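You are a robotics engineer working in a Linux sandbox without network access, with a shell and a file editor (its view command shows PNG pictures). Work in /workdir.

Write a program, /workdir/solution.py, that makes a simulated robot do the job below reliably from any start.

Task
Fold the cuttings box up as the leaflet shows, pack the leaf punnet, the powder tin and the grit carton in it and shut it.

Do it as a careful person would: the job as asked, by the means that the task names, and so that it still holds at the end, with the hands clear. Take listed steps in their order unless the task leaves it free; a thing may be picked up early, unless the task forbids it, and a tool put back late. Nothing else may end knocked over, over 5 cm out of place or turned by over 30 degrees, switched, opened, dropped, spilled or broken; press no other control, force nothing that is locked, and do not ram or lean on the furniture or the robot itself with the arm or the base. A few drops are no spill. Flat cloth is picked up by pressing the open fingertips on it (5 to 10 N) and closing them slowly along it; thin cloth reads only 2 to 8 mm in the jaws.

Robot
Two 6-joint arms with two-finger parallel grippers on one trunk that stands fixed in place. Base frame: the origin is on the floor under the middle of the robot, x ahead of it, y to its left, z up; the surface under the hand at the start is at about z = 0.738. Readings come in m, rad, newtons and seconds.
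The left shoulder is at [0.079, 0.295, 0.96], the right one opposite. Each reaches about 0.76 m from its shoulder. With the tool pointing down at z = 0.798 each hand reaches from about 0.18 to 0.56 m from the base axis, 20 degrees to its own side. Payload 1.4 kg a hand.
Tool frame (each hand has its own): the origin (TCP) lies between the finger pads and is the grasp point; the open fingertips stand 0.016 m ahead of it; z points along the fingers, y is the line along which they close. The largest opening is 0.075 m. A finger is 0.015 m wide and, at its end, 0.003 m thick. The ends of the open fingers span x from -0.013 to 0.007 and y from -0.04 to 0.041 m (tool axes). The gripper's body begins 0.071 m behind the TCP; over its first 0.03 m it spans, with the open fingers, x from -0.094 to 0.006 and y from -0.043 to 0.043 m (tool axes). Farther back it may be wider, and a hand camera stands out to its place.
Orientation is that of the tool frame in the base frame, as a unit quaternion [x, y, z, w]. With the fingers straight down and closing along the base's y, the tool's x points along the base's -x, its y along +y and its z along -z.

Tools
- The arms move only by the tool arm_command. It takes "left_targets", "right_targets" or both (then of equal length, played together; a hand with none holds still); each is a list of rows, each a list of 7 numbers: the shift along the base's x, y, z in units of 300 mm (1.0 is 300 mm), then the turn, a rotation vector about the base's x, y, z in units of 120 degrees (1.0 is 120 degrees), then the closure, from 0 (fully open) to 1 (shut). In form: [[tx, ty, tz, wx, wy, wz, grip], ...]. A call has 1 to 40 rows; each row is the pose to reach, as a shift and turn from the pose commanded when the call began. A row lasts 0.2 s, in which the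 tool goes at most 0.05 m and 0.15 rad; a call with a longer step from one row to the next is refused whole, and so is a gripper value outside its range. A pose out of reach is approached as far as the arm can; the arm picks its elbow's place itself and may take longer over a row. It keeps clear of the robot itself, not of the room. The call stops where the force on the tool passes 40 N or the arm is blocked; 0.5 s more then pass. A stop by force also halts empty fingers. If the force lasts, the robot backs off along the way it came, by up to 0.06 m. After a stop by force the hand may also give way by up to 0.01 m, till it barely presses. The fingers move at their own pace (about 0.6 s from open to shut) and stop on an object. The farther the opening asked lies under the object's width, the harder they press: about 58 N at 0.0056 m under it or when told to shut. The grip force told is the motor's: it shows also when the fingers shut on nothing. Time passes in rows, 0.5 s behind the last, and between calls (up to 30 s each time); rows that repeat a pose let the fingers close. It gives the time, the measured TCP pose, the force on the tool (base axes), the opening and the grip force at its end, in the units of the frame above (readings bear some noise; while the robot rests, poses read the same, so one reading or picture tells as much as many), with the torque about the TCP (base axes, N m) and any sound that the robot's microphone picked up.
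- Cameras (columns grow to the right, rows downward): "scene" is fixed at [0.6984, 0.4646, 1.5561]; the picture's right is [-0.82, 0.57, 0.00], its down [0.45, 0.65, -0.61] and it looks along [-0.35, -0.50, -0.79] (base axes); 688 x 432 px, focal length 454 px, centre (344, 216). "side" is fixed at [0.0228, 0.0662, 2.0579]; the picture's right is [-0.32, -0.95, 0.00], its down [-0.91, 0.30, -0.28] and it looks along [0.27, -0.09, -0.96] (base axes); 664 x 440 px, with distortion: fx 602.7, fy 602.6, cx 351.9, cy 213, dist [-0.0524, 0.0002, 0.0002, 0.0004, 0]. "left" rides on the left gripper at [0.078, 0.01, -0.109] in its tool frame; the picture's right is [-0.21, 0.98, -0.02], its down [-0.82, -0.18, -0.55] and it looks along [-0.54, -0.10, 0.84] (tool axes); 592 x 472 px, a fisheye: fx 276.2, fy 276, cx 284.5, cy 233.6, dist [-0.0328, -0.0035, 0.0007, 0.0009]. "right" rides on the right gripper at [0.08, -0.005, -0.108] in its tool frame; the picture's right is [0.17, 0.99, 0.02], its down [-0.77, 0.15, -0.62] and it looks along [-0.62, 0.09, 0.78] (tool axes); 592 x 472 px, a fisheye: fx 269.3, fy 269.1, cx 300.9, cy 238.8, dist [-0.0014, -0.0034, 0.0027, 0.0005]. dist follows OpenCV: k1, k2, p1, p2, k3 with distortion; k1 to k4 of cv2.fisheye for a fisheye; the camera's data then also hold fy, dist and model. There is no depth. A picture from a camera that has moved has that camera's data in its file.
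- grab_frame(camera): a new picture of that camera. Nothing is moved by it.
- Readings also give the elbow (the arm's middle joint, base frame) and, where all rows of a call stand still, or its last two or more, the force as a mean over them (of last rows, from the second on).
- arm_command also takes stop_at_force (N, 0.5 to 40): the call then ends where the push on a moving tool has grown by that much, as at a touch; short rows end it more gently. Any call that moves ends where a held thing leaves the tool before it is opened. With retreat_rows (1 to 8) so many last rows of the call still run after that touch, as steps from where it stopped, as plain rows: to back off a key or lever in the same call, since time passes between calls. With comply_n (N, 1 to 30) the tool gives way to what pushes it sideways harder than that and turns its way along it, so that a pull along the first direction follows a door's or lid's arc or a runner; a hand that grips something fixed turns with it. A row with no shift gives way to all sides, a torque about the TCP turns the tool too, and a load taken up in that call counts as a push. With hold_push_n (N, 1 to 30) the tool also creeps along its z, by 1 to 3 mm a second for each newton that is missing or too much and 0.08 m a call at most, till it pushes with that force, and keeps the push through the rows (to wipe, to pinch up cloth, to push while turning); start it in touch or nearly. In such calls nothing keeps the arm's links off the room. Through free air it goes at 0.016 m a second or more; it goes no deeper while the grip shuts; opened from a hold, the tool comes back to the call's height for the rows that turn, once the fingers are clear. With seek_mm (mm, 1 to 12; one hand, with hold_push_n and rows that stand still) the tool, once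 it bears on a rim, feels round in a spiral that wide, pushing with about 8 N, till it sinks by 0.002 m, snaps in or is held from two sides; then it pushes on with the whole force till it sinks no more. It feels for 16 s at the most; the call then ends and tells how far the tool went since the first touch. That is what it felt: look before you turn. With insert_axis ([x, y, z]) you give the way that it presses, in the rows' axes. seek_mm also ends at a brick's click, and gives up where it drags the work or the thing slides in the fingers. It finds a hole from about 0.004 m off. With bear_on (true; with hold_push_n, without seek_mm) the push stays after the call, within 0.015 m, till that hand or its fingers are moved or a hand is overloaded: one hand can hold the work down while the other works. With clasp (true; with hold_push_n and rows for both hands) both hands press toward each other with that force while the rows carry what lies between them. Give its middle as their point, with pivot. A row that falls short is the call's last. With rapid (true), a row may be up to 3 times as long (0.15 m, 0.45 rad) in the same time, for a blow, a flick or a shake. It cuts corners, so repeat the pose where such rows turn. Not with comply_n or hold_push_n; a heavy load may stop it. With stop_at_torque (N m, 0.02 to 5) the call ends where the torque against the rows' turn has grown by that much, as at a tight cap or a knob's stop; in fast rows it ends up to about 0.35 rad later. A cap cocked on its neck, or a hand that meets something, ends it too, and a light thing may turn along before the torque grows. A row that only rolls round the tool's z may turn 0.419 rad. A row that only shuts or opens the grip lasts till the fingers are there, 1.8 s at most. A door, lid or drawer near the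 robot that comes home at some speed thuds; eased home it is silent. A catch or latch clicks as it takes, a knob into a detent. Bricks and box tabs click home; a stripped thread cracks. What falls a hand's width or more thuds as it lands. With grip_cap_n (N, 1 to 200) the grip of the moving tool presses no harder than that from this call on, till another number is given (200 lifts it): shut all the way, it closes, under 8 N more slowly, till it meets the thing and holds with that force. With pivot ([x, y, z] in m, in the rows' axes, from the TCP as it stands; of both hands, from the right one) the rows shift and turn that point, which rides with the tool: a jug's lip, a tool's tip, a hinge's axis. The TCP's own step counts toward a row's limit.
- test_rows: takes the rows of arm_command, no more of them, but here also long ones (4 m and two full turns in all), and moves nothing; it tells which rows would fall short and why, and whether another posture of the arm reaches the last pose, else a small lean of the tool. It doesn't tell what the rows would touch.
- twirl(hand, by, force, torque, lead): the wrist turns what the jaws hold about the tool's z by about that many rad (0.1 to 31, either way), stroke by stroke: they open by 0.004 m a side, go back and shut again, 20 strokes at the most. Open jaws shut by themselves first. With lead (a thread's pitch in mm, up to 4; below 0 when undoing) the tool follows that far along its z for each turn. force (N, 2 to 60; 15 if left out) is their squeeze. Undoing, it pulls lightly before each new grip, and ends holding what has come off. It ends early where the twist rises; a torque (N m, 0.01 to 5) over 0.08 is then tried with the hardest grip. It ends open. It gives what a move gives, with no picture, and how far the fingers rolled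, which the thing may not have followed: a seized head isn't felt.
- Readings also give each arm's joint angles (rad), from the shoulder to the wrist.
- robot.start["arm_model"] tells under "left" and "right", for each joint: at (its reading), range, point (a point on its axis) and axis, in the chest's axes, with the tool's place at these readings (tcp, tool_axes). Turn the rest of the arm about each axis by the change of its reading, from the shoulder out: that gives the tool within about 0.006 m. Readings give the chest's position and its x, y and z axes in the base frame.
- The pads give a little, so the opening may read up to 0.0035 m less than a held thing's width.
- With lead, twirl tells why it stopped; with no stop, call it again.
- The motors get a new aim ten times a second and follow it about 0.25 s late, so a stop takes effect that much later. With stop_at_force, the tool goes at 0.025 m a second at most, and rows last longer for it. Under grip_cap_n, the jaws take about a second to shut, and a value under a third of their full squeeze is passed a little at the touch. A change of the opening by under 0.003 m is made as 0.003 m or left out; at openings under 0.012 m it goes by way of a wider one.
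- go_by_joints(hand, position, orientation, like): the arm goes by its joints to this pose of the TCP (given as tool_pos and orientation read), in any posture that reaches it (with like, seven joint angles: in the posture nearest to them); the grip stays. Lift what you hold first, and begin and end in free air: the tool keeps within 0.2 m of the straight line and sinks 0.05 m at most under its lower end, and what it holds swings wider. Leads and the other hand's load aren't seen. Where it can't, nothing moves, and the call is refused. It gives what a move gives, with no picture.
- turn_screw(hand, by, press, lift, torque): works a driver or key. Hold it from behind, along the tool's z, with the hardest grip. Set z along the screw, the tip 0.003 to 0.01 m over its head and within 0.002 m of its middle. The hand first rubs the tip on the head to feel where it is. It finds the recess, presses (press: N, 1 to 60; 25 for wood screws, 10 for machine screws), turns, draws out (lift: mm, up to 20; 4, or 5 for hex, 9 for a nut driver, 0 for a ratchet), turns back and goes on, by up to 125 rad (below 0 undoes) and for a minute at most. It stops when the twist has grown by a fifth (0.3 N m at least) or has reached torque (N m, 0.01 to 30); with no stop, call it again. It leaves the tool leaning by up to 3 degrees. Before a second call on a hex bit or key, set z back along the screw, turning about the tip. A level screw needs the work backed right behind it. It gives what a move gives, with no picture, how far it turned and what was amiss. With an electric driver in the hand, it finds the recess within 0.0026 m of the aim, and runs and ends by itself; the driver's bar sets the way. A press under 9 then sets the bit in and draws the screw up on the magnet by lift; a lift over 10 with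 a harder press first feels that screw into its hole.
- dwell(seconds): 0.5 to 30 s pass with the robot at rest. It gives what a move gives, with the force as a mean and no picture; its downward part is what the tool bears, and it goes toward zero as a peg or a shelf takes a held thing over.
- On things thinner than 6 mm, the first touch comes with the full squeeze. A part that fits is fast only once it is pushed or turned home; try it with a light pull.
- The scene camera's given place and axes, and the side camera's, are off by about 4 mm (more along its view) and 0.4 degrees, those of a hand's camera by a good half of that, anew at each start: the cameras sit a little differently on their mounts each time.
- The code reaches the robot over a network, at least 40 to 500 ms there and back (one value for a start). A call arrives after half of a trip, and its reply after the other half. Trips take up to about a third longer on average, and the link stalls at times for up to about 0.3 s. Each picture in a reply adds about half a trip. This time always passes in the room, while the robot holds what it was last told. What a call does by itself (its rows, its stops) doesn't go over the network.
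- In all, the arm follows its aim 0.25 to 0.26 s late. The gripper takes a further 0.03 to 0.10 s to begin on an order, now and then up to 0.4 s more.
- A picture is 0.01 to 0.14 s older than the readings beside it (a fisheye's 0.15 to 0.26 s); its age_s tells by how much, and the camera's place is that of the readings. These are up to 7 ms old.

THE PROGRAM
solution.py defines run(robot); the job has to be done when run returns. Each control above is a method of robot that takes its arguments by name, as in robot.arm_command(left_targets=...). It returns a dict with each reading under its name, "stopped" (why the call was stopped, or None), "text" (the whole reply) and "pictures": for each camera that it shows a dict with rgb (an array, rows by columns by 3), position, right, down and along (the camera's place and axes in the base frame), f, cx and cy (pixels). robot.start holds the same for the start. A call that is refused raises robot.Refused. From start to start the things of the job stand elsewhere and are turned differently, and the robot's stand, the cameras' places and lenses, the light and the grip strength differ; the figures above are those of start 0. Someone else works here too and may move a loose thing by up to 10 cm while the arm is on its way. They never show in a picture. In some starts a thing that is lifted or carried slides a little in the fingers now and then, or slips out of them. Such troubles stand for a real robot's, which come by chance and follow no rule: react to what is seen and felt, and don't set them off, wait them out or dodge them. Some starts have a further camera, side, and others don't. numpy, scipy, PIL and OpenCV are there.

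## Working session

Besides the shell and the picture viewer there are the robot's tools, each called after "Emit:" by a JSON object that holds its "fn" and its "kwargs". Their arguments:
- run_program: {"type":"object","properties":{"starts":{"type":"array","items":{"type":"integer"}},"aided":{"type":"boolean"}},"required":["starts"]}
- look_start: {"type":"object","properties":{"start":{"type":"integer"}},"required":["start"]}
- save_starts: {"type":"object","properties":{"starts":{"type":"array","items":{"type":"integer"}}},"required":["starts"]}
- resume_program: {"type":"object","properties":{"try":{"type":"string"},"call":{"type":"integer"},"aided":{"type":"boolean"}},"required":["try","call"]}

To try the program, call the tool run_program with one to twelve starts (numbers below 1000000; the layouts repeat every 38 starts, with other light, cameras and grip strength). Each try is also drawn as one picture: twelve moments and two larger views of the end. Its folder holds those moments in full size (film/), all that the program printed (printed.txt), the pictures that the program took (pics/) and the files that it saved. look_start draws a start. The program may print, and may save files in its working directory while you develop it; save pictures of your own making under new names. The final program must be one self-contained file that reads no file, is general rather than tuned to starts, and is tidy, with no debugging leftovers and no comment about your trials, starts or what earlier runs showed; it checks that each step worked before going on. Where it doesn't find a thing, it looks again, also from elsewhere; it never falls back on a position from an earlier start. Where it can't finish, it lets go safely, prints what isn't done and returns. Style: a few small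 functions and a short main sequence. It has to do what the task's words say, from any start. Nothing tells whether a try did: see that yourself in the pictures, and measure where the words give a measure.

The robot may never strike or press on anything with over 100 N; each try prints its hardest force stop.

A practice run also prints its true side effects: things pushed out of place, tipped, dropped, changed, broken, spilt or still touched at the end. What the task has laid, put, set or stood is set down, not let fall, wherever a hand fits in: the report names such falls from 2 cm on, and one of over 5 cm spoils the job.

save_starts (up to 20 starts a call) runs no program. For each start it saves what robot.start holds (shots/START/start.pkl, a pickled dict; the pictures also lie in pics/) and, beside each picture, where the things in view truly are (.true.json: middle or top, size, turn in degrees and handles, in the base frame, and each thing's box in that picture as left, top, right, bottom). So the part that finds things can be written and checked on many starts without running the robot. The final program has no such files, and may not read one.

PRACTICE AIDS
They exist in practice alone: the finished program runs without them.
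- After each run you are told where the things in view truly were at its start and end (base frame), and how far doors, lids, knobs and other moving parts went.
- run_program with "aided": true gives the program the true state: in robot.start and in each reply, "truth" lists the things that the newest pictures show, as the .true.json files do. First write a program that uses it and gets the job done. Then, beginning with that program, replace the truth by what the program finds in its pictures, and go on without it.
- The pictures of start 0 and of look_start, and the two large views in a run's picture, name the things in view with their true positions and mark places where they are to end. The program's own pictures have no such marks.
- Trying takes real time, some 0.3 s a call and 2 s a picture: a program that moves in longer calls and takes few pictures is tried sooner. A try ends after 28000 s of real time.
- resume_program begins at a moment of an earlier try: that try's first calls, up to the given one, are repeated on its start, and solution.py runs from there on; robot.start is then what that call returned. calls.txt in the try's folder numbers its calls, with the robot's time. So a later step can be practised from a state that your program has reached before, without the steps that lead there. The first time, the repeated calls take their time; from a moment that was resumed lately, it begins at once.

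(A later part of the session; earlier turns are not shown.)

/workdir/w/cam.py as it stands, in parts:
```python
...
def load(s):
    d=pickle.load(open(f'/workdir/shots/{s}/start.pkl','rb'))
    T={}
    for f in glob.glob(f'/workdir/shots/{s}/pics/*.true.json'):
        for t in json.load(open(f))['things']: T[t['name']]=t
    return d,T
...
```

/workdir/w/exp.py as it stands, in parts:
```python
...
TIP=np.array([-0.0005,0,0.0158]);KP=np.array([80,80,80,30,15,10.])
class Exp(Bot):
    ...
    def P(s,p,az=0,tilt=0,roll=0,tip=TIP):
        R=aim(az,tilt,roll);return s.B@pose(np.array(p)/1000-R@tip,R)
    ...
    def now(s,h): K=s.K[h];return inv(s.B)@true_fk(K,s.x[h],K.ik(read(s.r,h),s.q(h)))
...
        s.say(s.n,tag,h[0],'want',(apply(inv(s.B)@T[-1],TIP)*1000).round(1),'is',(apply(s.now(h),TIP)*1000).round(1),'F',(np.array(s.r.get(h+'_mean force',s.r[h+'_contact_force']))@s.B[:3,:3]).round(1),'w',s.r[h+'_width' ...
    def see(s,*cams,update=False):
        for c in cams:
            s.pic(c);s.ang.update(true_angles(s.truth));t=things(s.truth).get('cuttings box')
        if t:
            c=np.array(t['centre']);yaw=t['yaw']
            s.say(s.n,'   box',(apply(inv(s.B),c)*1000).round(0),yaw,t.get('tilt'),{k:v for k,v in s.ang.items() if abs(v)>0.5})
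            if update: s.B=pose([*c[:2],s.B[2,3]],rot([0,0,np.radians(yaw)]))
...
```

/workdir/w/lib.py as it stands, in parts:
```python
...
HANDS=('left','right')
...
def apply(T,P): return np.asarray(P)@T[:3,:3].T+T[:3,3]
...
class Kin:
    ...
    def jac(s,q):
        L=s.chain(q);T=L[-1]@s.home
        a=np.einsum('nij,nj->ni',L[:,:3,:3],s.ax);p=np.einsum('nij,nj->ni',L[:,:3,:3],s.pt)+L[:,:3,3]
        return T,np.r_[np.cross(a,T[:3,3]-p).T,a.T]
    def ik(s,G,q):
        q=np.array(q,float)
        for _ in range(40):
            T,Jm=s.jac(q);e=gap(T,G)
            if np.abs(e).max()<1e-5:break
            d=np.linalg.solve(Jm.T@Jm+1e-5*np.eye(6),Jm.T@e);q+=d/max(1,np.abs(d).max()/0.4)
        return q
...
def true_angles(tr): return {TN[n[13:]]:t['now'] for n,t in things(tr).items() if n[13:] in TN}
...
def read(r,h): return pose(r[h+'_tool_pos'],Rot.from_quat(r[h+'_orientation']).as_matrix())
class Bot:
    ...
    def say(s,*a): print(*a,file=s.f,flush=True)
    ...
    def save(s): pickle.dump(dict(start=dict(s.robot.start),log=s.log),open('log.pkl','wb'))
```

```bash
cd /workdir
cat > w/kp.py <<'E'
from exp import *
import glob
A=[];Y=[]
for f in sorted(glob.glob('/workdir/runs/01[0-5]*/log.pkl')):
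    L=pickle.load(open(f,'rb'))
    for h in HANDS:
        K=Kin(L['start'],h)
        for e in L['log'][:(2 if h=='left' else 99)]:
            q=K.ik(read(e['r'],h),np.array(e['r'][h+'_joint angles'])[J]);w=np.r_[e['r'][h+'_contact_force'],e['r'][h+'_ft_torque']]
            if np.linalg.norm(w[:3])<7:continue
            A.append(K.ik(e['cmd'][h],q)-q);Y.append(-K.jac(q)[1].T@w)
A=np.array(A);Y=np.array(Y);k=(A*Y).sum(0)/(A*A).sum(0);print(len(A),k.round(1),(Y-A*k).std(0).round(2),Y.std(0).round(2))
for a,y in list(zip(A,Y))[::4]: print((a*1000).round(0),y.round(2))
E
python3 w/kp.py
cat > solution.py <<'E'
import sys;sys.path.insert(0,'/workdir/w')
from exp import *
def run(robot):
    b=Exp(robot,23);P=b.P;F,B='left','right'
    b.go(B,P((0,300,120),0,0,180),grip=0)
    b.go(F,P((0,130,30),110,45,200),grip=1)
    for f in(1,24): b.go(F,P((0,130,4),110,45,200),hold=3,speed=.05,push=(0,0,-f))
    Z=np.array([0,0,1.]);e=np.array([0,291,0.]);d=np.array([0,-1,0.]);tip=TIP+[0,-.03,0];L=43
    b.see(B)
    fl=lambda:true_angles(b.r['truth']).get('flap')
    for t0,dn,f,t1,z in((5,12,8,30,5),(5,12,8,45,5),(5,12,8,55,5),(5,5,8,45,5),(5,20,8,45,5),(12,12,8,45,5),(12,20,8,45,5),(5,12,4,45,5),(5,12,12,45,5),(5,20,8,30,5),(20,20,8,45,5),(5,12,8,45,2)):
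        O=(-90,t0,180);O1=(-90,t1,180)
        b.go(B,P(e-8*d+30*Z,*O,tip=tip),P(e-8*d+8*Z,*O,tip=tip),grip=.2)
        b.go(B,P(e-5*d,*O,tip=tip),speed=.05,push=-2*Z)
        b.go(B,P(e,*O,tip=tip),speed=.05,push=8*d-2*Z)
        b.go(B,P(e,*O,tip=tip),speed=.05,push=f*d-dn*Z)
        b.go(B,P(e,*O1,tip=tip),speed=.03,push=f*d-2*Z);A=[fl()]
        b.go(B,P(e+z*Z,*O1,tip=tip),speed=.03,push=f*d);A+=[fl()]
        b.go(B,P(e+z*Z+10*d,*O1,tip=tip),speed=.03,push=f*d);A+=[fl()]
        b.say('RES',(t0,dn,f,t1,z),A,(apply(b.now(B),tip)*1000).round(1),b.r[B+'_contact_force'])
        b.go(B,P(e-12*d+z*Z,*O1,tip=tip),speed=.05)
    b.save()
E
```

```text
33 [77.4 75.2 85.6 11.1 11.2 11.3] [0.53 0.48 0.74 0.53 0.17 0.07] [1.95 3.96 1.78 1.07 1.54 0.52]
[  2. 101.  39. 185. 112. -48.] [ 0.22  7.73  3.51  2.16  1.38 -0.58]
[  46.  -11.   -5.    6. -153.   45.] [ 3.3  -1.1   0.07  0.72 -1.84  0.52]
[  3. 112.  41. 213. 124. -54.] [ 0.36  8.38  3.86  2.33  1.43 -0.67]
[  43.  -10.   10.   24. -153.   40.] [ 3.23  0.13  0.87  0.73 -1.59  0.38]
[  4. 110.  46. 208. 130. -50.] [ 0.1   8.45  4.05  2.38  1.46 -0.65]
[  53.  -12.    7.   13. -185.   53.] [ 4.28 -0.34  0.18  0.37 -2.13  0.5 ]
[  3. 109.  43. 217. 126. -54.] [ 0.19  8.45  3.97  2.42  1.46 -0.63]
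[ -3.  17.   1.   7.   0. -10.] [-2.11  0.84 -1.65 -1.76  0.57 -0.22]
[  38.   12.   15.   43. -151.   23.] [ 3.15  0.85  1.96  1.04 -1.63  0.32]
```

Emit:
{"fn": "run_program", "kwargs": {"starts": [23], "aided": true}}

```text
start 23: the program ran to its end; ended at 163 s after 101 calls; force stops 0; side effects: flat box lid is still touched; picture: runs/016_start23/film.png
truly, at the start (base frame, m): cuttings box middle [0.337, 0.042, 0.733], turned -179.0 degrees; leaf punnet middle [0.285, 0.298, 0.742], turned -20.0 degrees; cuttings box inside top [0.337, 0.04, 0.735], turned -179.0 degrees; powder tin middle [0.382, 0.264, 0.743], turned 85.0 degrees; grit carton middle [0.371, -0.407, 0.742], turned 44.0 degrees; cuttings box inner wall middle [0.334, 0.194, 0.733], turned to -0.0 degrees (shut 90.0, open 0.0); cuttings box wall top middle [0.335, 0.166, 0.733], turned to -0.0 degrees (shut 90.0, open 0.0); cuttings box front wall middle [0.335, 0.137, 0.733], turned to -0.0 degrees (shut 90.0, open 0.0); cuttings box right back ear middle [0.231, -0.054, 0.733], turned to 0.0 degrees (shut 90.0, open 0.0); cuttings box left front ear middle [0.442, 0.139, 0.733], turned to -0.0 degrees (shut 90.0, open 0.0); cuttings box right lid wing middle [0.244, -0.147, 0.733], turned to 0.0 degrees (shut 90.0, open 0.0); cuttings box right front ear middle [0.228, 0.135, 0.733], turned to -0.0 degrees (shut 90.0, open 0.0); cuttings box back wall middle [0.338, -0.053, 0.733], turned to -0.0 degrees (shut 90.0, open 0.0); cuttings box lid middle [0.34, -0.142, 0.733], turned to 0.0 degrees (shut 90.0, open 0.0); cuttings box right side middle [0.23, 0.04, 0.733], turned to -0.0 degrees (shut 90.0, open 0.0); cuttings box left side middle [0.444,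 0.044, 0.733], turned to -0.0 degrees (shut 90.0, open 0.0)
truly, at the end (base frame, m): cuttings box middle [0.337, 0.041, 0.733], turned -179.0 degrees; leaf punnet middle [0.285, 0.298, 0.742], turned -20.0 degrees; cuttings box inside top [0.337, 0.04, 0.735], turned -179.0 degrees; powder tin middle [0.382, 0.264, 0.743], turned 85.0 degrees; grit carton middle [0.371, -0.407, 0.742], turned 44.0 degrees; cuttings box back wall middle [0.339, -0.053, 0.733], turned to -0.0 degrees (shut 90.0, open 0.0); cuttings box lid flap middle [0.342, -0.228, 0.734], turned to 1.1 degrees (shut 90.0, open 0.0); cuttings box lid middle [0.34, -0.143, 0.733], turned to 0.0 degrees (shut 90.0, open 0.0); cuttings box right back ear middle [0.232, -0.055, 0.733], turned to 0.0 degrees (shut 90.0, open 0.0); cuttings box left back ear middle [0.446, -0.051, 0.733], turned to -0.0 degrees (shut 90.0, open 0.0); cuttings box right lid wing middle [0.244, -0.148, 0.733], turned to 0.1 degrees (shut 90.0, open 0.0); cuttings box left lid wing middle [0.437, -0.144, 0.733], turned to 0.1 degrees (shut 90.0, open 0.0); cuttings box right side middle [0.23, 0.039, 0.733], turned to 0.0 degrees (shut 90.0, open 0.0); cuttings box left side middle [0.444, 0.043, 0.733], turned to -0.0 degrees (shut 90.0, open 0.0); cuttings box front wall middle [0.336, 0.136, 0.733], turned to 0.0 degrees (shut 90.0, open 0.0); cuttings box right front ear middle [0.229, 0.134, 0.733], turned to 0.0 degrees (shut 90.0, open 0.0)
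truly, parts that move: cuttings box inner wall turns from 90 (shut) to 0 (open) degrees: -0 at the start, -0 to -0 on the way, -0 at the end; cuttings box wall top turns from 90 (shut) to 0 (open) degrees: -0 at the start, -0 to -0 on the way, -0 at the end; cuttings box front wall turns from 90 (shut) to 0 (open) degrees: -0 at the start, -0 to -0 on the way, 0 at the end; cuttings box right back ear turns from 90 (shut) to 0 (open) degrees: 0 at the start, 0 to 0 on the way, 0 at the end; cuttings box left front ear turns from 90 (shut) to 0 (open) degrees: -0 at the start, -0 to -0 on the way, -0 at the end; cuttings box right lid wing turns from 90 (shut) to 0 (open) degrees: 0 at the start, 0 to 0.1 on the way, 0.1 at the end; cuttings box right front ear turns from 90 (shut) to 0 (open) degrees: -0 at the start, -0 to -0 on the way, 0 at the end; cuttings box back wall turns from 90 (shut) to 0 (open) degrees: -0 at the start, -0.1 to -0 on the way, -0 at the end
```

```bash
cd /workdir && grep -E 'RES|call' $(ls -d runs/* | tail -1)/log.txt
```

```text
RES (5, 12, 8, 30, 5) [1.5, 2.1, 1.4] [  0.6 287.7   1.9] [2.0, -10.2, -0.1]
RES (5, 12, 8, 45, 5) [3.2, 4.6, 6.9] [  1.4 280.4   2.9] [3.6, -8.5, -3.4]
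RES (5, 12, 8, 55, 5) [5.0, 5.8, 7.0] [  2.8 276.2   3. ] [1.2, -3.7, -0.9]
RES (5, 5, 8, 45, 5) [2.8, 4.7, 7.5] [  0.5 279.5   2.6] [-1.5, -5.3, -0.4]
RES (5, 20, 8, 45, 5) [2.6, 2.6, 2.6] [  2.5 287.9   2.6] [0.3, -10.3, 2.3]
RES (12, 12, 8, 45, 5) [3.3, 4.9, 7.8] [ -0.2 278.9   2.8] [4.1, -7.5, -4.0]
RES (12, 20, 8, 45, 5) [2.0, 2.2, 1.8] [  2.4 287.9   2.8] [3.6, -10.5, -1.2]
RES (5, 12, 4, 45, 5) [1.3, -0.0, -0.0] [  2.5 272.7   6.4] [1.9, -1.2, -0.4]
RES (5, 12, 12, 45, 5) [2.1, 2.2, 2.1] [  1.6 287.    2.9] [-1.4, -12.0, 1.9]
RES (5, 20, 8, 30, 5) [2.5, 3.8, 2.4] [  2.1 288.    1.6] [1.6, -8.9, -0.1]
RES (20, 20, 8, 45, 5) [1.0, 1.0, 0.9] [ -2.8 288.    2.7] [0.7, -9.3, 0.2]
RES (5, 12, 8, 45, 2) [3.4, 4.0, 7.7] [ -0.4 280.1   2.4] [2.4, -5.8, -0.4]
```

```bash
cd /workdir && ls -la . w && cat solution.py
```

```text
.:
total 36
drwxr-xr-x  7 agent agent 4096 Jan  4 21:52 .
drwxr-xr-x 22 root  root  4096 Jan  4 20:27 ..
drwxr-xr-x  2 agent agent 4096 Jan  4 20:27 pics
drwxr-xr-x 18 agent agent 4096 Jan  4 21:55 runs
drwxr-xr-x 40 agent agent 4096 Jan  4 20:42 shots
-rw-r--r--  1 agent agent 1291 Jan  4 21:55 solution.py
drwxr-xr-x  3 agent agent 4096 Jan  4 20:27 start0
drwxr-xr-x  3 agent agent 4096 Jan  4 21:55 w

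w:
total 10308
drwxr-xr-x 3 agent agent    4096 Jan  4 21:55 .
drwxr-xr-x 7 agent agent    4096 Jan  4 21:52 ..
drwxr-xr-x 2 agent agent    4096 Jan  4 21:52 __pycache__
-rw-r--r-- 1 agent agent 2701107 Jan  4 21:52 a.png
-rw-r--r-- 1 agent agent 2872466 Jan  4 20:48 b.png
-rw-r--r-- 1 agent agent 4882025 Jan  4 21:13 cal1.pkl
-rw-r--r-- 1 agent agent    1072 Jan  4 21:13 cal1.py
-rw-r--r-- 1 agent agent    1888 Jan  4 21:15 cal2.py
-rw-r--r-- 1 agent agent     320 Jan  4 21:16 cal_0_left.npy
-rw-r--r-- 1 agent agent     320 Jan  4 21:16 cal_0_right.npy
-rw-r--r-- 1 agent agent     320 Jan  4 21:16 cal_23_left.npy
-rw-r--r-- 1 agent agent     320 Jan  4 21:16 cal_23_right.npy
-rw-r--r-- 1 agent agent     320 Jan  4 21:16 cal_8_left.npy
-rw-r--r-- 1 agent agent     320 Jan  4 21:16 cal_8_right.npy
-rw-r--r-- 1 agent agent    1390 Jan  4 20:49 cam.py
-rw-r--r-- 1 agent agent    2991 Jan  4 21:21 exp.py
-rw-r--r-- 1 agent agent    1037 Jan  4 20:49 geo.py
-rw-r--r-- 1 agent agent     566 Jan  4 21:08 geo2.py
-rw-r--r-- 1 agent agent     679 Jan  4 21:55 kp.py
-rw-r--r-- 1 agent agent    8506 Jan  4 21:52 lib.py
-rw-r--r-- 1 agent agent     752 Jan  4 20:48 mont.py
-rw-r--r-- 1 agent agent     726 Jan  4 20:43 survey.py
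-rw-r--r-- 1 agent agent     901 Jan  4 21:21 tipshape.py
-rw-r--r-- 1 agent agent     887 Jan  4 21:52 top.py
import sys;sys.path.insert(0,'/workdir/w')
from exp import *
def run(robot):
    b=Exp(robot,23);P=b.P;F,B='left','right'
    b.go(B,P((0,300,120),0,0,180),grip=0)
    b.go(F,P((0,130,30),110,45,200),grip=1)
    for f in(1,24): b.go(F,P((0,130,4),110,45,200),hold=3,speed=.05,push=(0,0,-f))
    Z=np.array([0,0,1.]);e=np.array([0,291,0.]);d=np.array([0,-1,0.]);tip=TIP+[0,-.03,0];L=43
    b.see(B)
    fl=lambda:true_angles(b.r['truth']).get('flap')
    for t0,dn,f,t1,z in((5,12,8,30,5),(5,12,8,45,5),(5,12,8,55,5),(5,5,8,45,5),(5,20,8,45,5),(12,12,8,45,5),(12,20,8,45,5),(5,12,4,45,5),(5,12,12,45,5),(5,20,8,30,5),(20,20,8,45,5),(5,12,8,45,2)):
        O=(-90,t0,180);O1=(-90,t1,180)
        b.go(B,P(e-8*d+30*Z,*O,tip=tip),P(e-8*d+8*Z,*O,tip=tip),grip=.2)
        b.go(B,P(e-5*d,*O,tip=tip),speed=.05,push=-2*Z)
        b.go(B,P(e,*O,tip=tip),speed=.05,push=8*d-2*Z)
        b.go(B,P(e,*O,tip=tip),speed=.05,push=f*d-dn*Z)
        b.go(B,P(e,*O1,tip=tip),speed=.03,push=f*d-2*Z);A=[fl()]
        b.go(B,P(e+z*Z,*O1,tip=tip),speed=.03,push=f*d);A+=[fl()]
        b.go(B,P(e+z*Z+10*d,*O1,tip=tip),speed=.03,push=f*d);A+=[fl()]
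        b.say('RES',(t0,dn,f,t1,z),A,(apply(b.now(B),tip)*1000).round(1),b.r[B+'_contact_force'])
        b.go(B,P(e-12*d+z*Z,*O1,tip=tip),speed=.05)
    b.save()
```

```bash
cd /workdir && cat w/lib.py w/exp.py w/cam.py w/mont.py
```

```text
import numpy as np, cv2, pickle
from scipy.spatial.transform import Rotation as Rot
from cam import project
HANDS=('left','right')
def unit(v):
    v=np.asarray(v,float); return v/np.linalg.norm(v,axis=-1,keepdims=True)
def pose(p=(0,0,0),R=None):
    T=np.eye(4); T[:3,3]=p
    if R is not None: T[:3,:3]=R
    return T
def rot(v): return cv2.Rodrigues(np.asarray(v,float))[0]
def rotvec(R): return Rot.from_matrix(R[:3,:3]).as_rotvec()
def hinge(p,a,ang):
    R=rot(np.asarray(a,float)*ang); return pose(p-R@p,R)
def apply(T,P): return np.asarray(P)@T[:3,:3].T+T[:3,3]
inv=np.linalg.inv
def gap(A,B): return np.r_[B[:3,3]-A[:3,3],rotvec(B[:3,:3]@A[:3,:3].T)]
def step(A,d): return pose(A[:3,3]+d[:3],rot(d[3:])@A[:3,:3])
J=[0,1,3,4,5,6]
class Kin:
    def __init__(s,start,h):
        m=start['arm_model'][h]
        s.at=np.array(m['at'])[J]; s.range=np.array(m['range'])[J]
        o=np.array(start['chest position'])
        s.pt=np.array(m['point'])[J]+o; s.ax=unit(np.array(m['axis'])[J])
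        s.home=pose(np.array(m['tcp'])+o,Rot.from_matrix(np.array(m['tool_axes']).T).as_matrix())
    def chain(s,q):
        T=np.eye(4);L=[]
        for p,a,d in zip(s.pt,s.ax,q-s.at):
            T=T@hinge(p,a,d);L.append(T)
        return np.array(L)
    def fk(s,q): return s.chain(q)[-1]@s.home
    def jac(s,q):
        L=s.chain(q);T=L[-1]@s.home
        a=np.einsum('nij,nj->ni',L[:,:3,:3],s.ax);p=np.einsum('nij,nj->ni',L[:,:3,:3],s.pt)+L[:,:3,3]
        return T,np.r_[np.cross(a,T[:3,3]-p).T,a.T]
    def ik(s,G,q):
        q=np.array(q,float)
        for _ in range(40):
            T,Jm=s.jac(q);e=gap(T,G)
            if np.abs(e).max()<1e-5:break
            d=np.linalg.solve(Jm.T@Jm+1e-5*np.eye(6),Jm.T@e);q+=d/max(1,np.abs(d).max()/0.4)
        return q
def mirror(p): return [(-x,y) for x,y in p[::-1]]
def sym(p): return p+mirror(p)
PANELS={'base':(None,(0,0),(1,0),sym([(81.5,-69),(81.5,69)])),
 'front':('base',(0,-69),(-1,0),sym([(83,-120.2),(83,-69)])),
 'top':('front',(0,-120.2),(-1,0),sym([(79,-127),(79,-120.2)])),
 'inner':('top',(0,-127),(-1,0),sym([(28,-175),(30,-178),(60,-178),(62,-175),(75.5,-175),(79,-127)])),
 'back':('base',(0,69),(1,0),sym([(81.5,69),(81.5,120)])),
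 'lid':('back',(0,120),(1,0),sym([(77,120),(77,248)])),
 'flap':('lid',(0,248),(1,0),sym([(72,248),(60.5,291)]))}
for s,n in((1,'R'),(-1,'L')):
    f=(lambda p:p) if s>0 else mirror
    PANELS['side'+n]=('base',(s*81.5,0),(0,-s),f([(81.5,-66),(132.6,-66),(132.6,65.6),(81.5,65.6)]))
    PANELS['fear'+n]=('side'+n,(0,-66),(-1,0),f([(84.5,-126),(121,-126),(130.5,-108),(130.5,-66),(84.5,-66)]))
    PANELS['bear'+n]=('side'+n,(0,65.6),(1,0),f([(84.5,65.6),(130.5,65.6),(130.5,106),(121,124),(84.5,124)]))
    PANELS['wing'+n]=('lid',(s*77,0),(0,-s),f([(77,125),(94,133),(104,145),(120,173),(120,225),(77,241)]))
def panel_poses(ang):
    T={}
    for n,(par,p,a,_) in PANELS.items():
        T[n]=np.eye(4) if par is None else T[par]@hinge(np.array([*p,0])/1000,[*a,0],np.radians(ang.get(n,0)))
    return T
TN={'front wall':'front','wall top':'top','inner wall':'inner','back wall':'back','lid':'lid','lid flap':'flap'}
for a,b in(('right','R'),('left','L')):
    TN.update({a+' side':'side'+b,a+' front ear':'fear'+b,a+' back ear':'bear'+b,a+' lid wing':'wing'+b})
def things(tr): return {t['name']:t for t in (tr['things'] if isinstance(tr,dict) else tr)}
def true_angles(tr): return {TN[n[13:]]:t['now'] for n,t in things(tr).items() if n[13:] in TN}
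OUT=np.array(sym([(28,-175),(30,-178),(60,-178),(62,-175),(75.5,-175),(79,-127),(84.5,-126),(121,-126),(130.5,-108),(130.5,-66),(132.6,-66),(132.6,66),(130.5,66),(130.5,106),(121,124),(84.5,124),(77,125),(94,133),(104,145),(120,173),(120,225),(77,241),(77,248),(72,248),(60.5,291)]))/1000
def campose(c): return pose(c['position'],Rot.from_matrix(np.stack([c['right'],c['down'],c['along']],1)).as_matrix())
def withpose(c,T): return {**c,'position':T[:3,3],'right':T[:3,0],'down':T[:3,1],'along':T[:3,2]}
def sample(im,uv):
    sh=uv.shape[:-1];uv=uv.reshape(len(uv),-1,2).astype(np.float32)
    return cv2.remap(im,uv[...,0],uv[...,1],cv2.INTER_LINEAR).reshape(sh+im.shape[2:])
def outline_pts():
    P=[];N=[];E=[]
    for k,(a,b) in enumerate(zip(OUT,np.roll(OUT,-1,0))):
        L=np.linalg.norm(b-a);n=int(L/0.004)
        if L<0.01:continue
        for t in np.linspace(0.003/L,1-0.003/L,n):
            P.append([*(a+t*(b-a)),0]);N.append([(b-a)[1]/L,-(b-a)[0]/L,0]);E.append(k)
    return np.array(P),np.array(N),np.array(E)
def fit_flat(c,C,reach=(40,30,20,12,6,4,4),dbg=None):
    """C: camera pose in box frame"""
    im=cv2.GaussianBlur(c['rgb'].astype(np.float32),(0,0),0.8)
    lg=np.log(im+8);rg=lg[...,0]-lg[...,1];gb=lg[...,1]-lg[...,2]
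    P0,N,E=outline_pts()
    uv=project(withpose(c,C),P0*0.6);ins=sample(np.dstack([rg,gb]),uv[:,None])[:,0]
    card=np.median(ins[ins.sum(1)>=np.percentile(ins.sum(1),70)],0)
    uv=project(withpose(c,C),P0+N*0.03);o=sample(np.dstack([rg,gb]),uv[:,None])[:,0]
    green=np.median(o[o[:,0]<=np.percentile(o[:,0],30)],0)
    isc=(np.hypot(rg-card[0],gb-card[1])<0.13).astype(np.float32);isg=(np.hypot(rg-green[0],gb-green[1])<0.17).astype(np.float32)
    for r in reach:
        cc=withpose(c,C)
        P=P0+[0,0,0.0015]
        uv=project(cc,P);t=project(cc,P+np.cross([0,0,1],N)*1e-3)-uv;n=unit(np.stack([t[:,1],-t[:,0]],1))
        n*=np.sign(((project(cc,P+N*1e-3)-uv)*n).sum(1))[:,None]
        s=np.arange(-r-8,r+8.01,0.5);G=uv[:,None]+s[None,:,None]*n[:,None]
        a=sample(isc,G);b=sample(isg,G);red=sample(im[...,0],G)
        g=(red[:,14:-18]-red[:,18:-14])*(a[:,8:-24]>.5)*(a[:,4:-28]>.5)*(b[:,28:-4]>.5)
        k=g.argmax(1);ok=g.max(1)>8;d=s[16:-16][k]
        if ok.sum()<20: return C,0,9
        for it in range(3):
            u0=project(withpose(c,C),P)
            res=d-((u0-uv)*n).sum(1)
            Jm=np.stack([((project(withpose(c,step(C,e*1e-5)),P)-u0)*n).sum(1)/1e-5 for e in np.eye(6)],1)
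            w=ok/(1+(res/(r/5))**2)
            C=step(C,np.linalg.solve(Jm.T@(w[:,None]*Jm)+np.diag([1,1,1,.01,.01,.01])*(r/4)**4*1e4,Jm.T@(w*res)))
    if dbg is not None:
        dbg.update(uv=u0,n=n,res=res,ok=ok,E=E,mm=res/((project(cc,P+N*1e-3)-uv)*n).sum(1),P=P,N=N)
    good=ok&(abs(res)<1.5)
    return C,good.sum(),res[good].std()
def aim(az,tilt,roll):
    """fingers lean by tilt towards heading az; roll = heading of the tool's -x (the gripper's back)"""
    a,t,r=np.radians([az,tilt,roll])
    return rot(np.array([np.sin(a),-np.cos(a),0])*t)@rot([0,0,r])@np.diag([-1.,1,-1])
def read(r,h): return pose(r[h+'_tool_pos'],Rot.from_quat(r[h+'_orientation']).as_matrix())
class Bot:
    def __init__(s,robot):
        s.robot=robot;s.r=robot.start
        s.cmd={h:read(s.r,h) for h in HANDS};s.grip={h:float(np.clip(1-s.r[h+'_width']/0.075,0,1)) for h in HANDS}
        s.log=[];s.f=open('log.txt','w');s.n=0
    def say(s,*a): print(*a,file=s.f,flush=True)
    def q(s,h): return np.array(s.r[h+'_joint angles'])[J]
    def play(s,paths,speed=0.15,grip={},hold=0,**k):
        """paths: hand -> list of poses (equal length)"""
        rows={h:[] for h in paths};last=dict(s.cmd);s.grip.update(grip)
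        for i in range(len(next(iter(paths.values())))):
            d={h:gap(last[h],paths[h][i]) for h in paths}
            n=int(max(max(np.linalg.norm(v[:3])/(0.2*speed),np.linalg.norm(v[3:])/0.14) for v in d.values()))+1
            for h in paths:
                rows[h]+=[step(last[h],d[h]*j/n) for j in range(1,n+1)];last[h]=paths[h][i]
        for h in rows: rows[h]+=[rows[h][-1]]*hold
        for i in range(0,len(rows[h]),40):
            a={h+'_targets':[[*(gap(s.cmd[h],T)/np.repeat([0.3,np.radians(120)],3)),s.grip[h]] for T in rows[h][i:i+40]] for h in rows}
            s.r=s.robot.arm_command(**a,**k);s.n+=1
            for h in rows: s.cmd[h]=rows[h][i:i+40][-1]
            extra=[l for l in s.r['text'].split('\n') if not l.startswith(('left_','right_','chest','clock','left joints','right joints','stops so far'))]
            if extra: s.say('   call',s.n,extra)
            if s.r['stopped']:
                for h in rows: s.cmd[h]=read(s.r,h)
                break
        return s.r
    def pic(s,c):
        r=s.robot.grab_frame(camera=c);s.n+=1;s.truth=r.get('truth')
        s.log.append(dict(n=s.n,cam=c,pic=r['pictures'][c],truth=s.truth,r={k:v for k,v in s.r.items() if k!='pictures'},cmd=dict(s.cmd)))
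        return r['pictures'][c]
    def save(s): pickle.dump(dict(start=dict(s.robot.start),log=s.log),open('log.pkl','wb'))
from lib import *
from cam import load,boxframe
from scipy.optimize import least_squares
import os
np.set_printoptions(suppress=True,linewidth=200)
I=np.eye(4)
def grav(K,q):
    Lk=K.chain(q);a=np.einsum('nij,nj->ni',Lk[:,:3,:3],K.ax);p=np.einsum('nij,nj->ni',Lk[:,:3,:3],K.pt)+Lk[:,:3,3]
    T=Lk[-1]@K.home
    com=[(1,(p[1]+p[2])/2,1.3),(2,(p[2]+p[3])/2,0.9),(3,(p[3]+p[4])/2,.45),(4,p[5],.35),(5,apply(T,[-.044,0,-.09]),.6)]
    return np.array([sum(m*np.cross(c-p[j],[0,0,-9.81])@a[j] for k,c,m in com if k>=j) for j in range(6)])
def true_fk(K,x,q,g=None):
    O=pose(K.pt[0]);g=grav(K,q) if g is None else g
    return O@step(I,x[1])@inv(O)@K.fk(q+x[0]+x[3]*g)
def calib(s,h):
    f=f'/workdir/w/cal_{s}_{h}.npy'
    if os.path.exists(f): return np.load(f)
    L=pickle.load(open('/workdir/w/cal1.pkl','rb'))[s,h];K=Kin(load(s)[0],h)
    Q=[K.ik(l[1],l[0]) for l in L];G=[grav(K,q) for q in Q]
    def res(x):
        x=x.reshape(4,6)
        r=np.array([gap(true_fk(K,x,q,g)@step(I,x[2]),l[2]) for q,g,l in zip(Q,G,L)])
        return np.r_[(r*[1e3,1e3,1e3,200,200,200]).ravel(),x[0]/0.05,x[1]/[.01,.01,.01,.02,.02,.02],x[2]/[.003,.003,.003,.005,.005,.005],x[3]/.01]
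    x=least_squares(res,np.zeros(24),x_scale=.01,loss='soft_l1').x.reshape(4,6);np.save(f,x);return x
TIP=np.array([-0.0005,0,0.0158]);KP=np.array([80,80,80,30,15,10.])
class Exp(Bot):
    def __init__(s,robot,start):
        super().__init__(robot);d,T=load(start);s.B=pose(*boxframe(T));s.B[2,3]-=0.0015
        s.K={h:Kin(d,h) for h in HANDS};s.x={h:calib(start,h) for h in HANDS};s.ang={}
    def P(s,p,az=0,tilt=0,roll=0,tip=TIP):
        R=aim(az,tilt,roll);return s.B@pose(np.array(p)/1000-R@tip,R)
    def tocmd(s,h,T,push=None):
        K=s.K[h];C=T;q=s.q(h)
        for _ in range(3):
            q=K.ik(C,q);C=step(C,gap(true_fk(K,s.x[h],q),T))
        if (q<K.range[:,0]).any() or (q>K.range[:,1]).any(): s.say('  LIMIT',h,q.round(2))
        if push is not None: C=K.fk(q+K.jac(q)[1][:3].T@(s.B[:3,:3]@np.array(push,float))/KP)
        return C
    def now(s,h): K=s.K[h];return inv(s.B)@true_fk(K,s.x[h],K.ik(read(s.r,h),s.q(h)))
    def go(s,h,*T,grip=None,tag='',push=None,**k):
        s.play({h:[s.tocmd(h,t,push) for t in T]},grip={} if grip is None else {h:grip},**k)
        s.say(s.n,tag,h[0],'want',(apply(inv(s.B)@T[-1],TIP)*1000).round(1),'is',(apply(s.now(h),TIP)*1000).round(1),'F',(np.array(s.r.get(h+'_mean force',s.r[h+'_contact_force']))@s.B[:3,:3]).round(1),'w',s.r[h+'_width'])
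    def see(s,*cams,update=False):
        for c in cams:
            s.pic(c);s.ang.update(true_angles(s.truth));t=things(s.truth).get('cuttings box')
        if t:
            c=np.array(t['centre']);yaw=t['yaw']
            s.say(s.n,'   box',(apply(inv(s.B),c)*1000).round(0),yaw,t.get('tilt'),{k:v for k,v in s.ang.items() if abs(v)>0.5})
            if update: s.B=pose([*c[:2],s.B[2,3]],rot([0,0,np.radians(yaw)]))
if __name__=='__main__':
    for s in(0,8,23):
        for h in HANDS: calib(s,h)
import numpy as np, cv2, pickle, json, glob
def project(c,P):
    P=np.asarray(P,float)-np.asarray(c['position'])
    x,y,z=P@np.asarray(c['right']),P@np.asarray(c['down']),P@np.asarray(c['along'])
    m=c.get('model'); k=c.get('dist')
    if m=='fisheye':
        r=np.hypot(x,y)+1e-12; t=np.arctan2(r,z)
        td=t*(1+k[0]*t**2+k[1]*t**4+k[2]*t**6+k[3]*t**8)
        a,b=x/r*td,y/r*td
    else:
        a,b=x/z,y/z
        if k is not None:
            r2=a*a+b*b; g=1+k[0]*r2+k[1]*r2**2+k[4]*r2**3
            a,b=a*g+2*k[2]*a*b+k[3]*(r2+2*a*a), b*g+k[2]*(r2+2*b*b)+2*k[3]*a*b
    return np.stack([c['cx']+c['f']*a,c['cy']+c.get('fy',c['f'])*b],-1)
def load(s):
    d=pickle.load(open(f'/workdir/shots/{s}/start.pkl','rb'))
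    T={}
    for f in glob.glob(f'/workdir/shots/{s}/pics/*.true.json'):
        for t in json.load(open(f))['things']: T[t['name']]=t
    return d,T
def boxframe(T):
    b=T['cuttings box']; c=np.array(T['cuttings box']['centre'])
    yaw=np.radians(b['yaw'])
    if 'cuttings box lid flap' in T and 'cuttings box inner wall' in T:
        v=np.array(T['cuttings box lid flap']['handles'][0])+T['cuttings box lid flap']['pivot']-np.array(T['cuttings box inner wall']['handles'][0])-T['cuttings box inner wall']['pivot']
        yaw=np.arctan2(v[1],v[0])-np.pi/2
    R=np.array([[np.cos(yaw),-np.sin(yaw),0],[np.sin(yaw),np.cos(yaw),0],[0,0,1]])
    return c,R
import sys,cv2,numpy as np
def mont(files,out,cols=3,scale=1.0,labels=None):
    ims=[cv2.imread(f) if isinstance(f,str) else f for f in files]
    ims=[cv2.resize(i,None,fx=scale,fy=scale,interpolation=cv2.INTER_AREA if scale<1 else cv2.INTER_CUBIC) for i in ims]
    h=max(i.shape[0] for i in ims);w=max(i.shape[1] for i in ims)
    rows=(len(ims)+cols-1)//cols
    M=np.zeros((rows*h,cols*w,3),np.uint8)
    for k,i in enumerate(ims):
        r,c=divmod(k,cols);M[r*h:r*h+i.shape[0],c*w:c*w+i.shape[1]]=i
        if labels: cv2.putText(M,str(labels[k]),(c*w+4,r*h+18),0,0.6,(0,255,255),2)
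    cv2.imwrite(out,M)
if __name__=='__main__':
    mont(sys.argv[4:],sys.argv[1],int(sys.argv[2]),float(sys.argv[3]),[f.split('/')[-1] for f in sys.argv[4:]])
```

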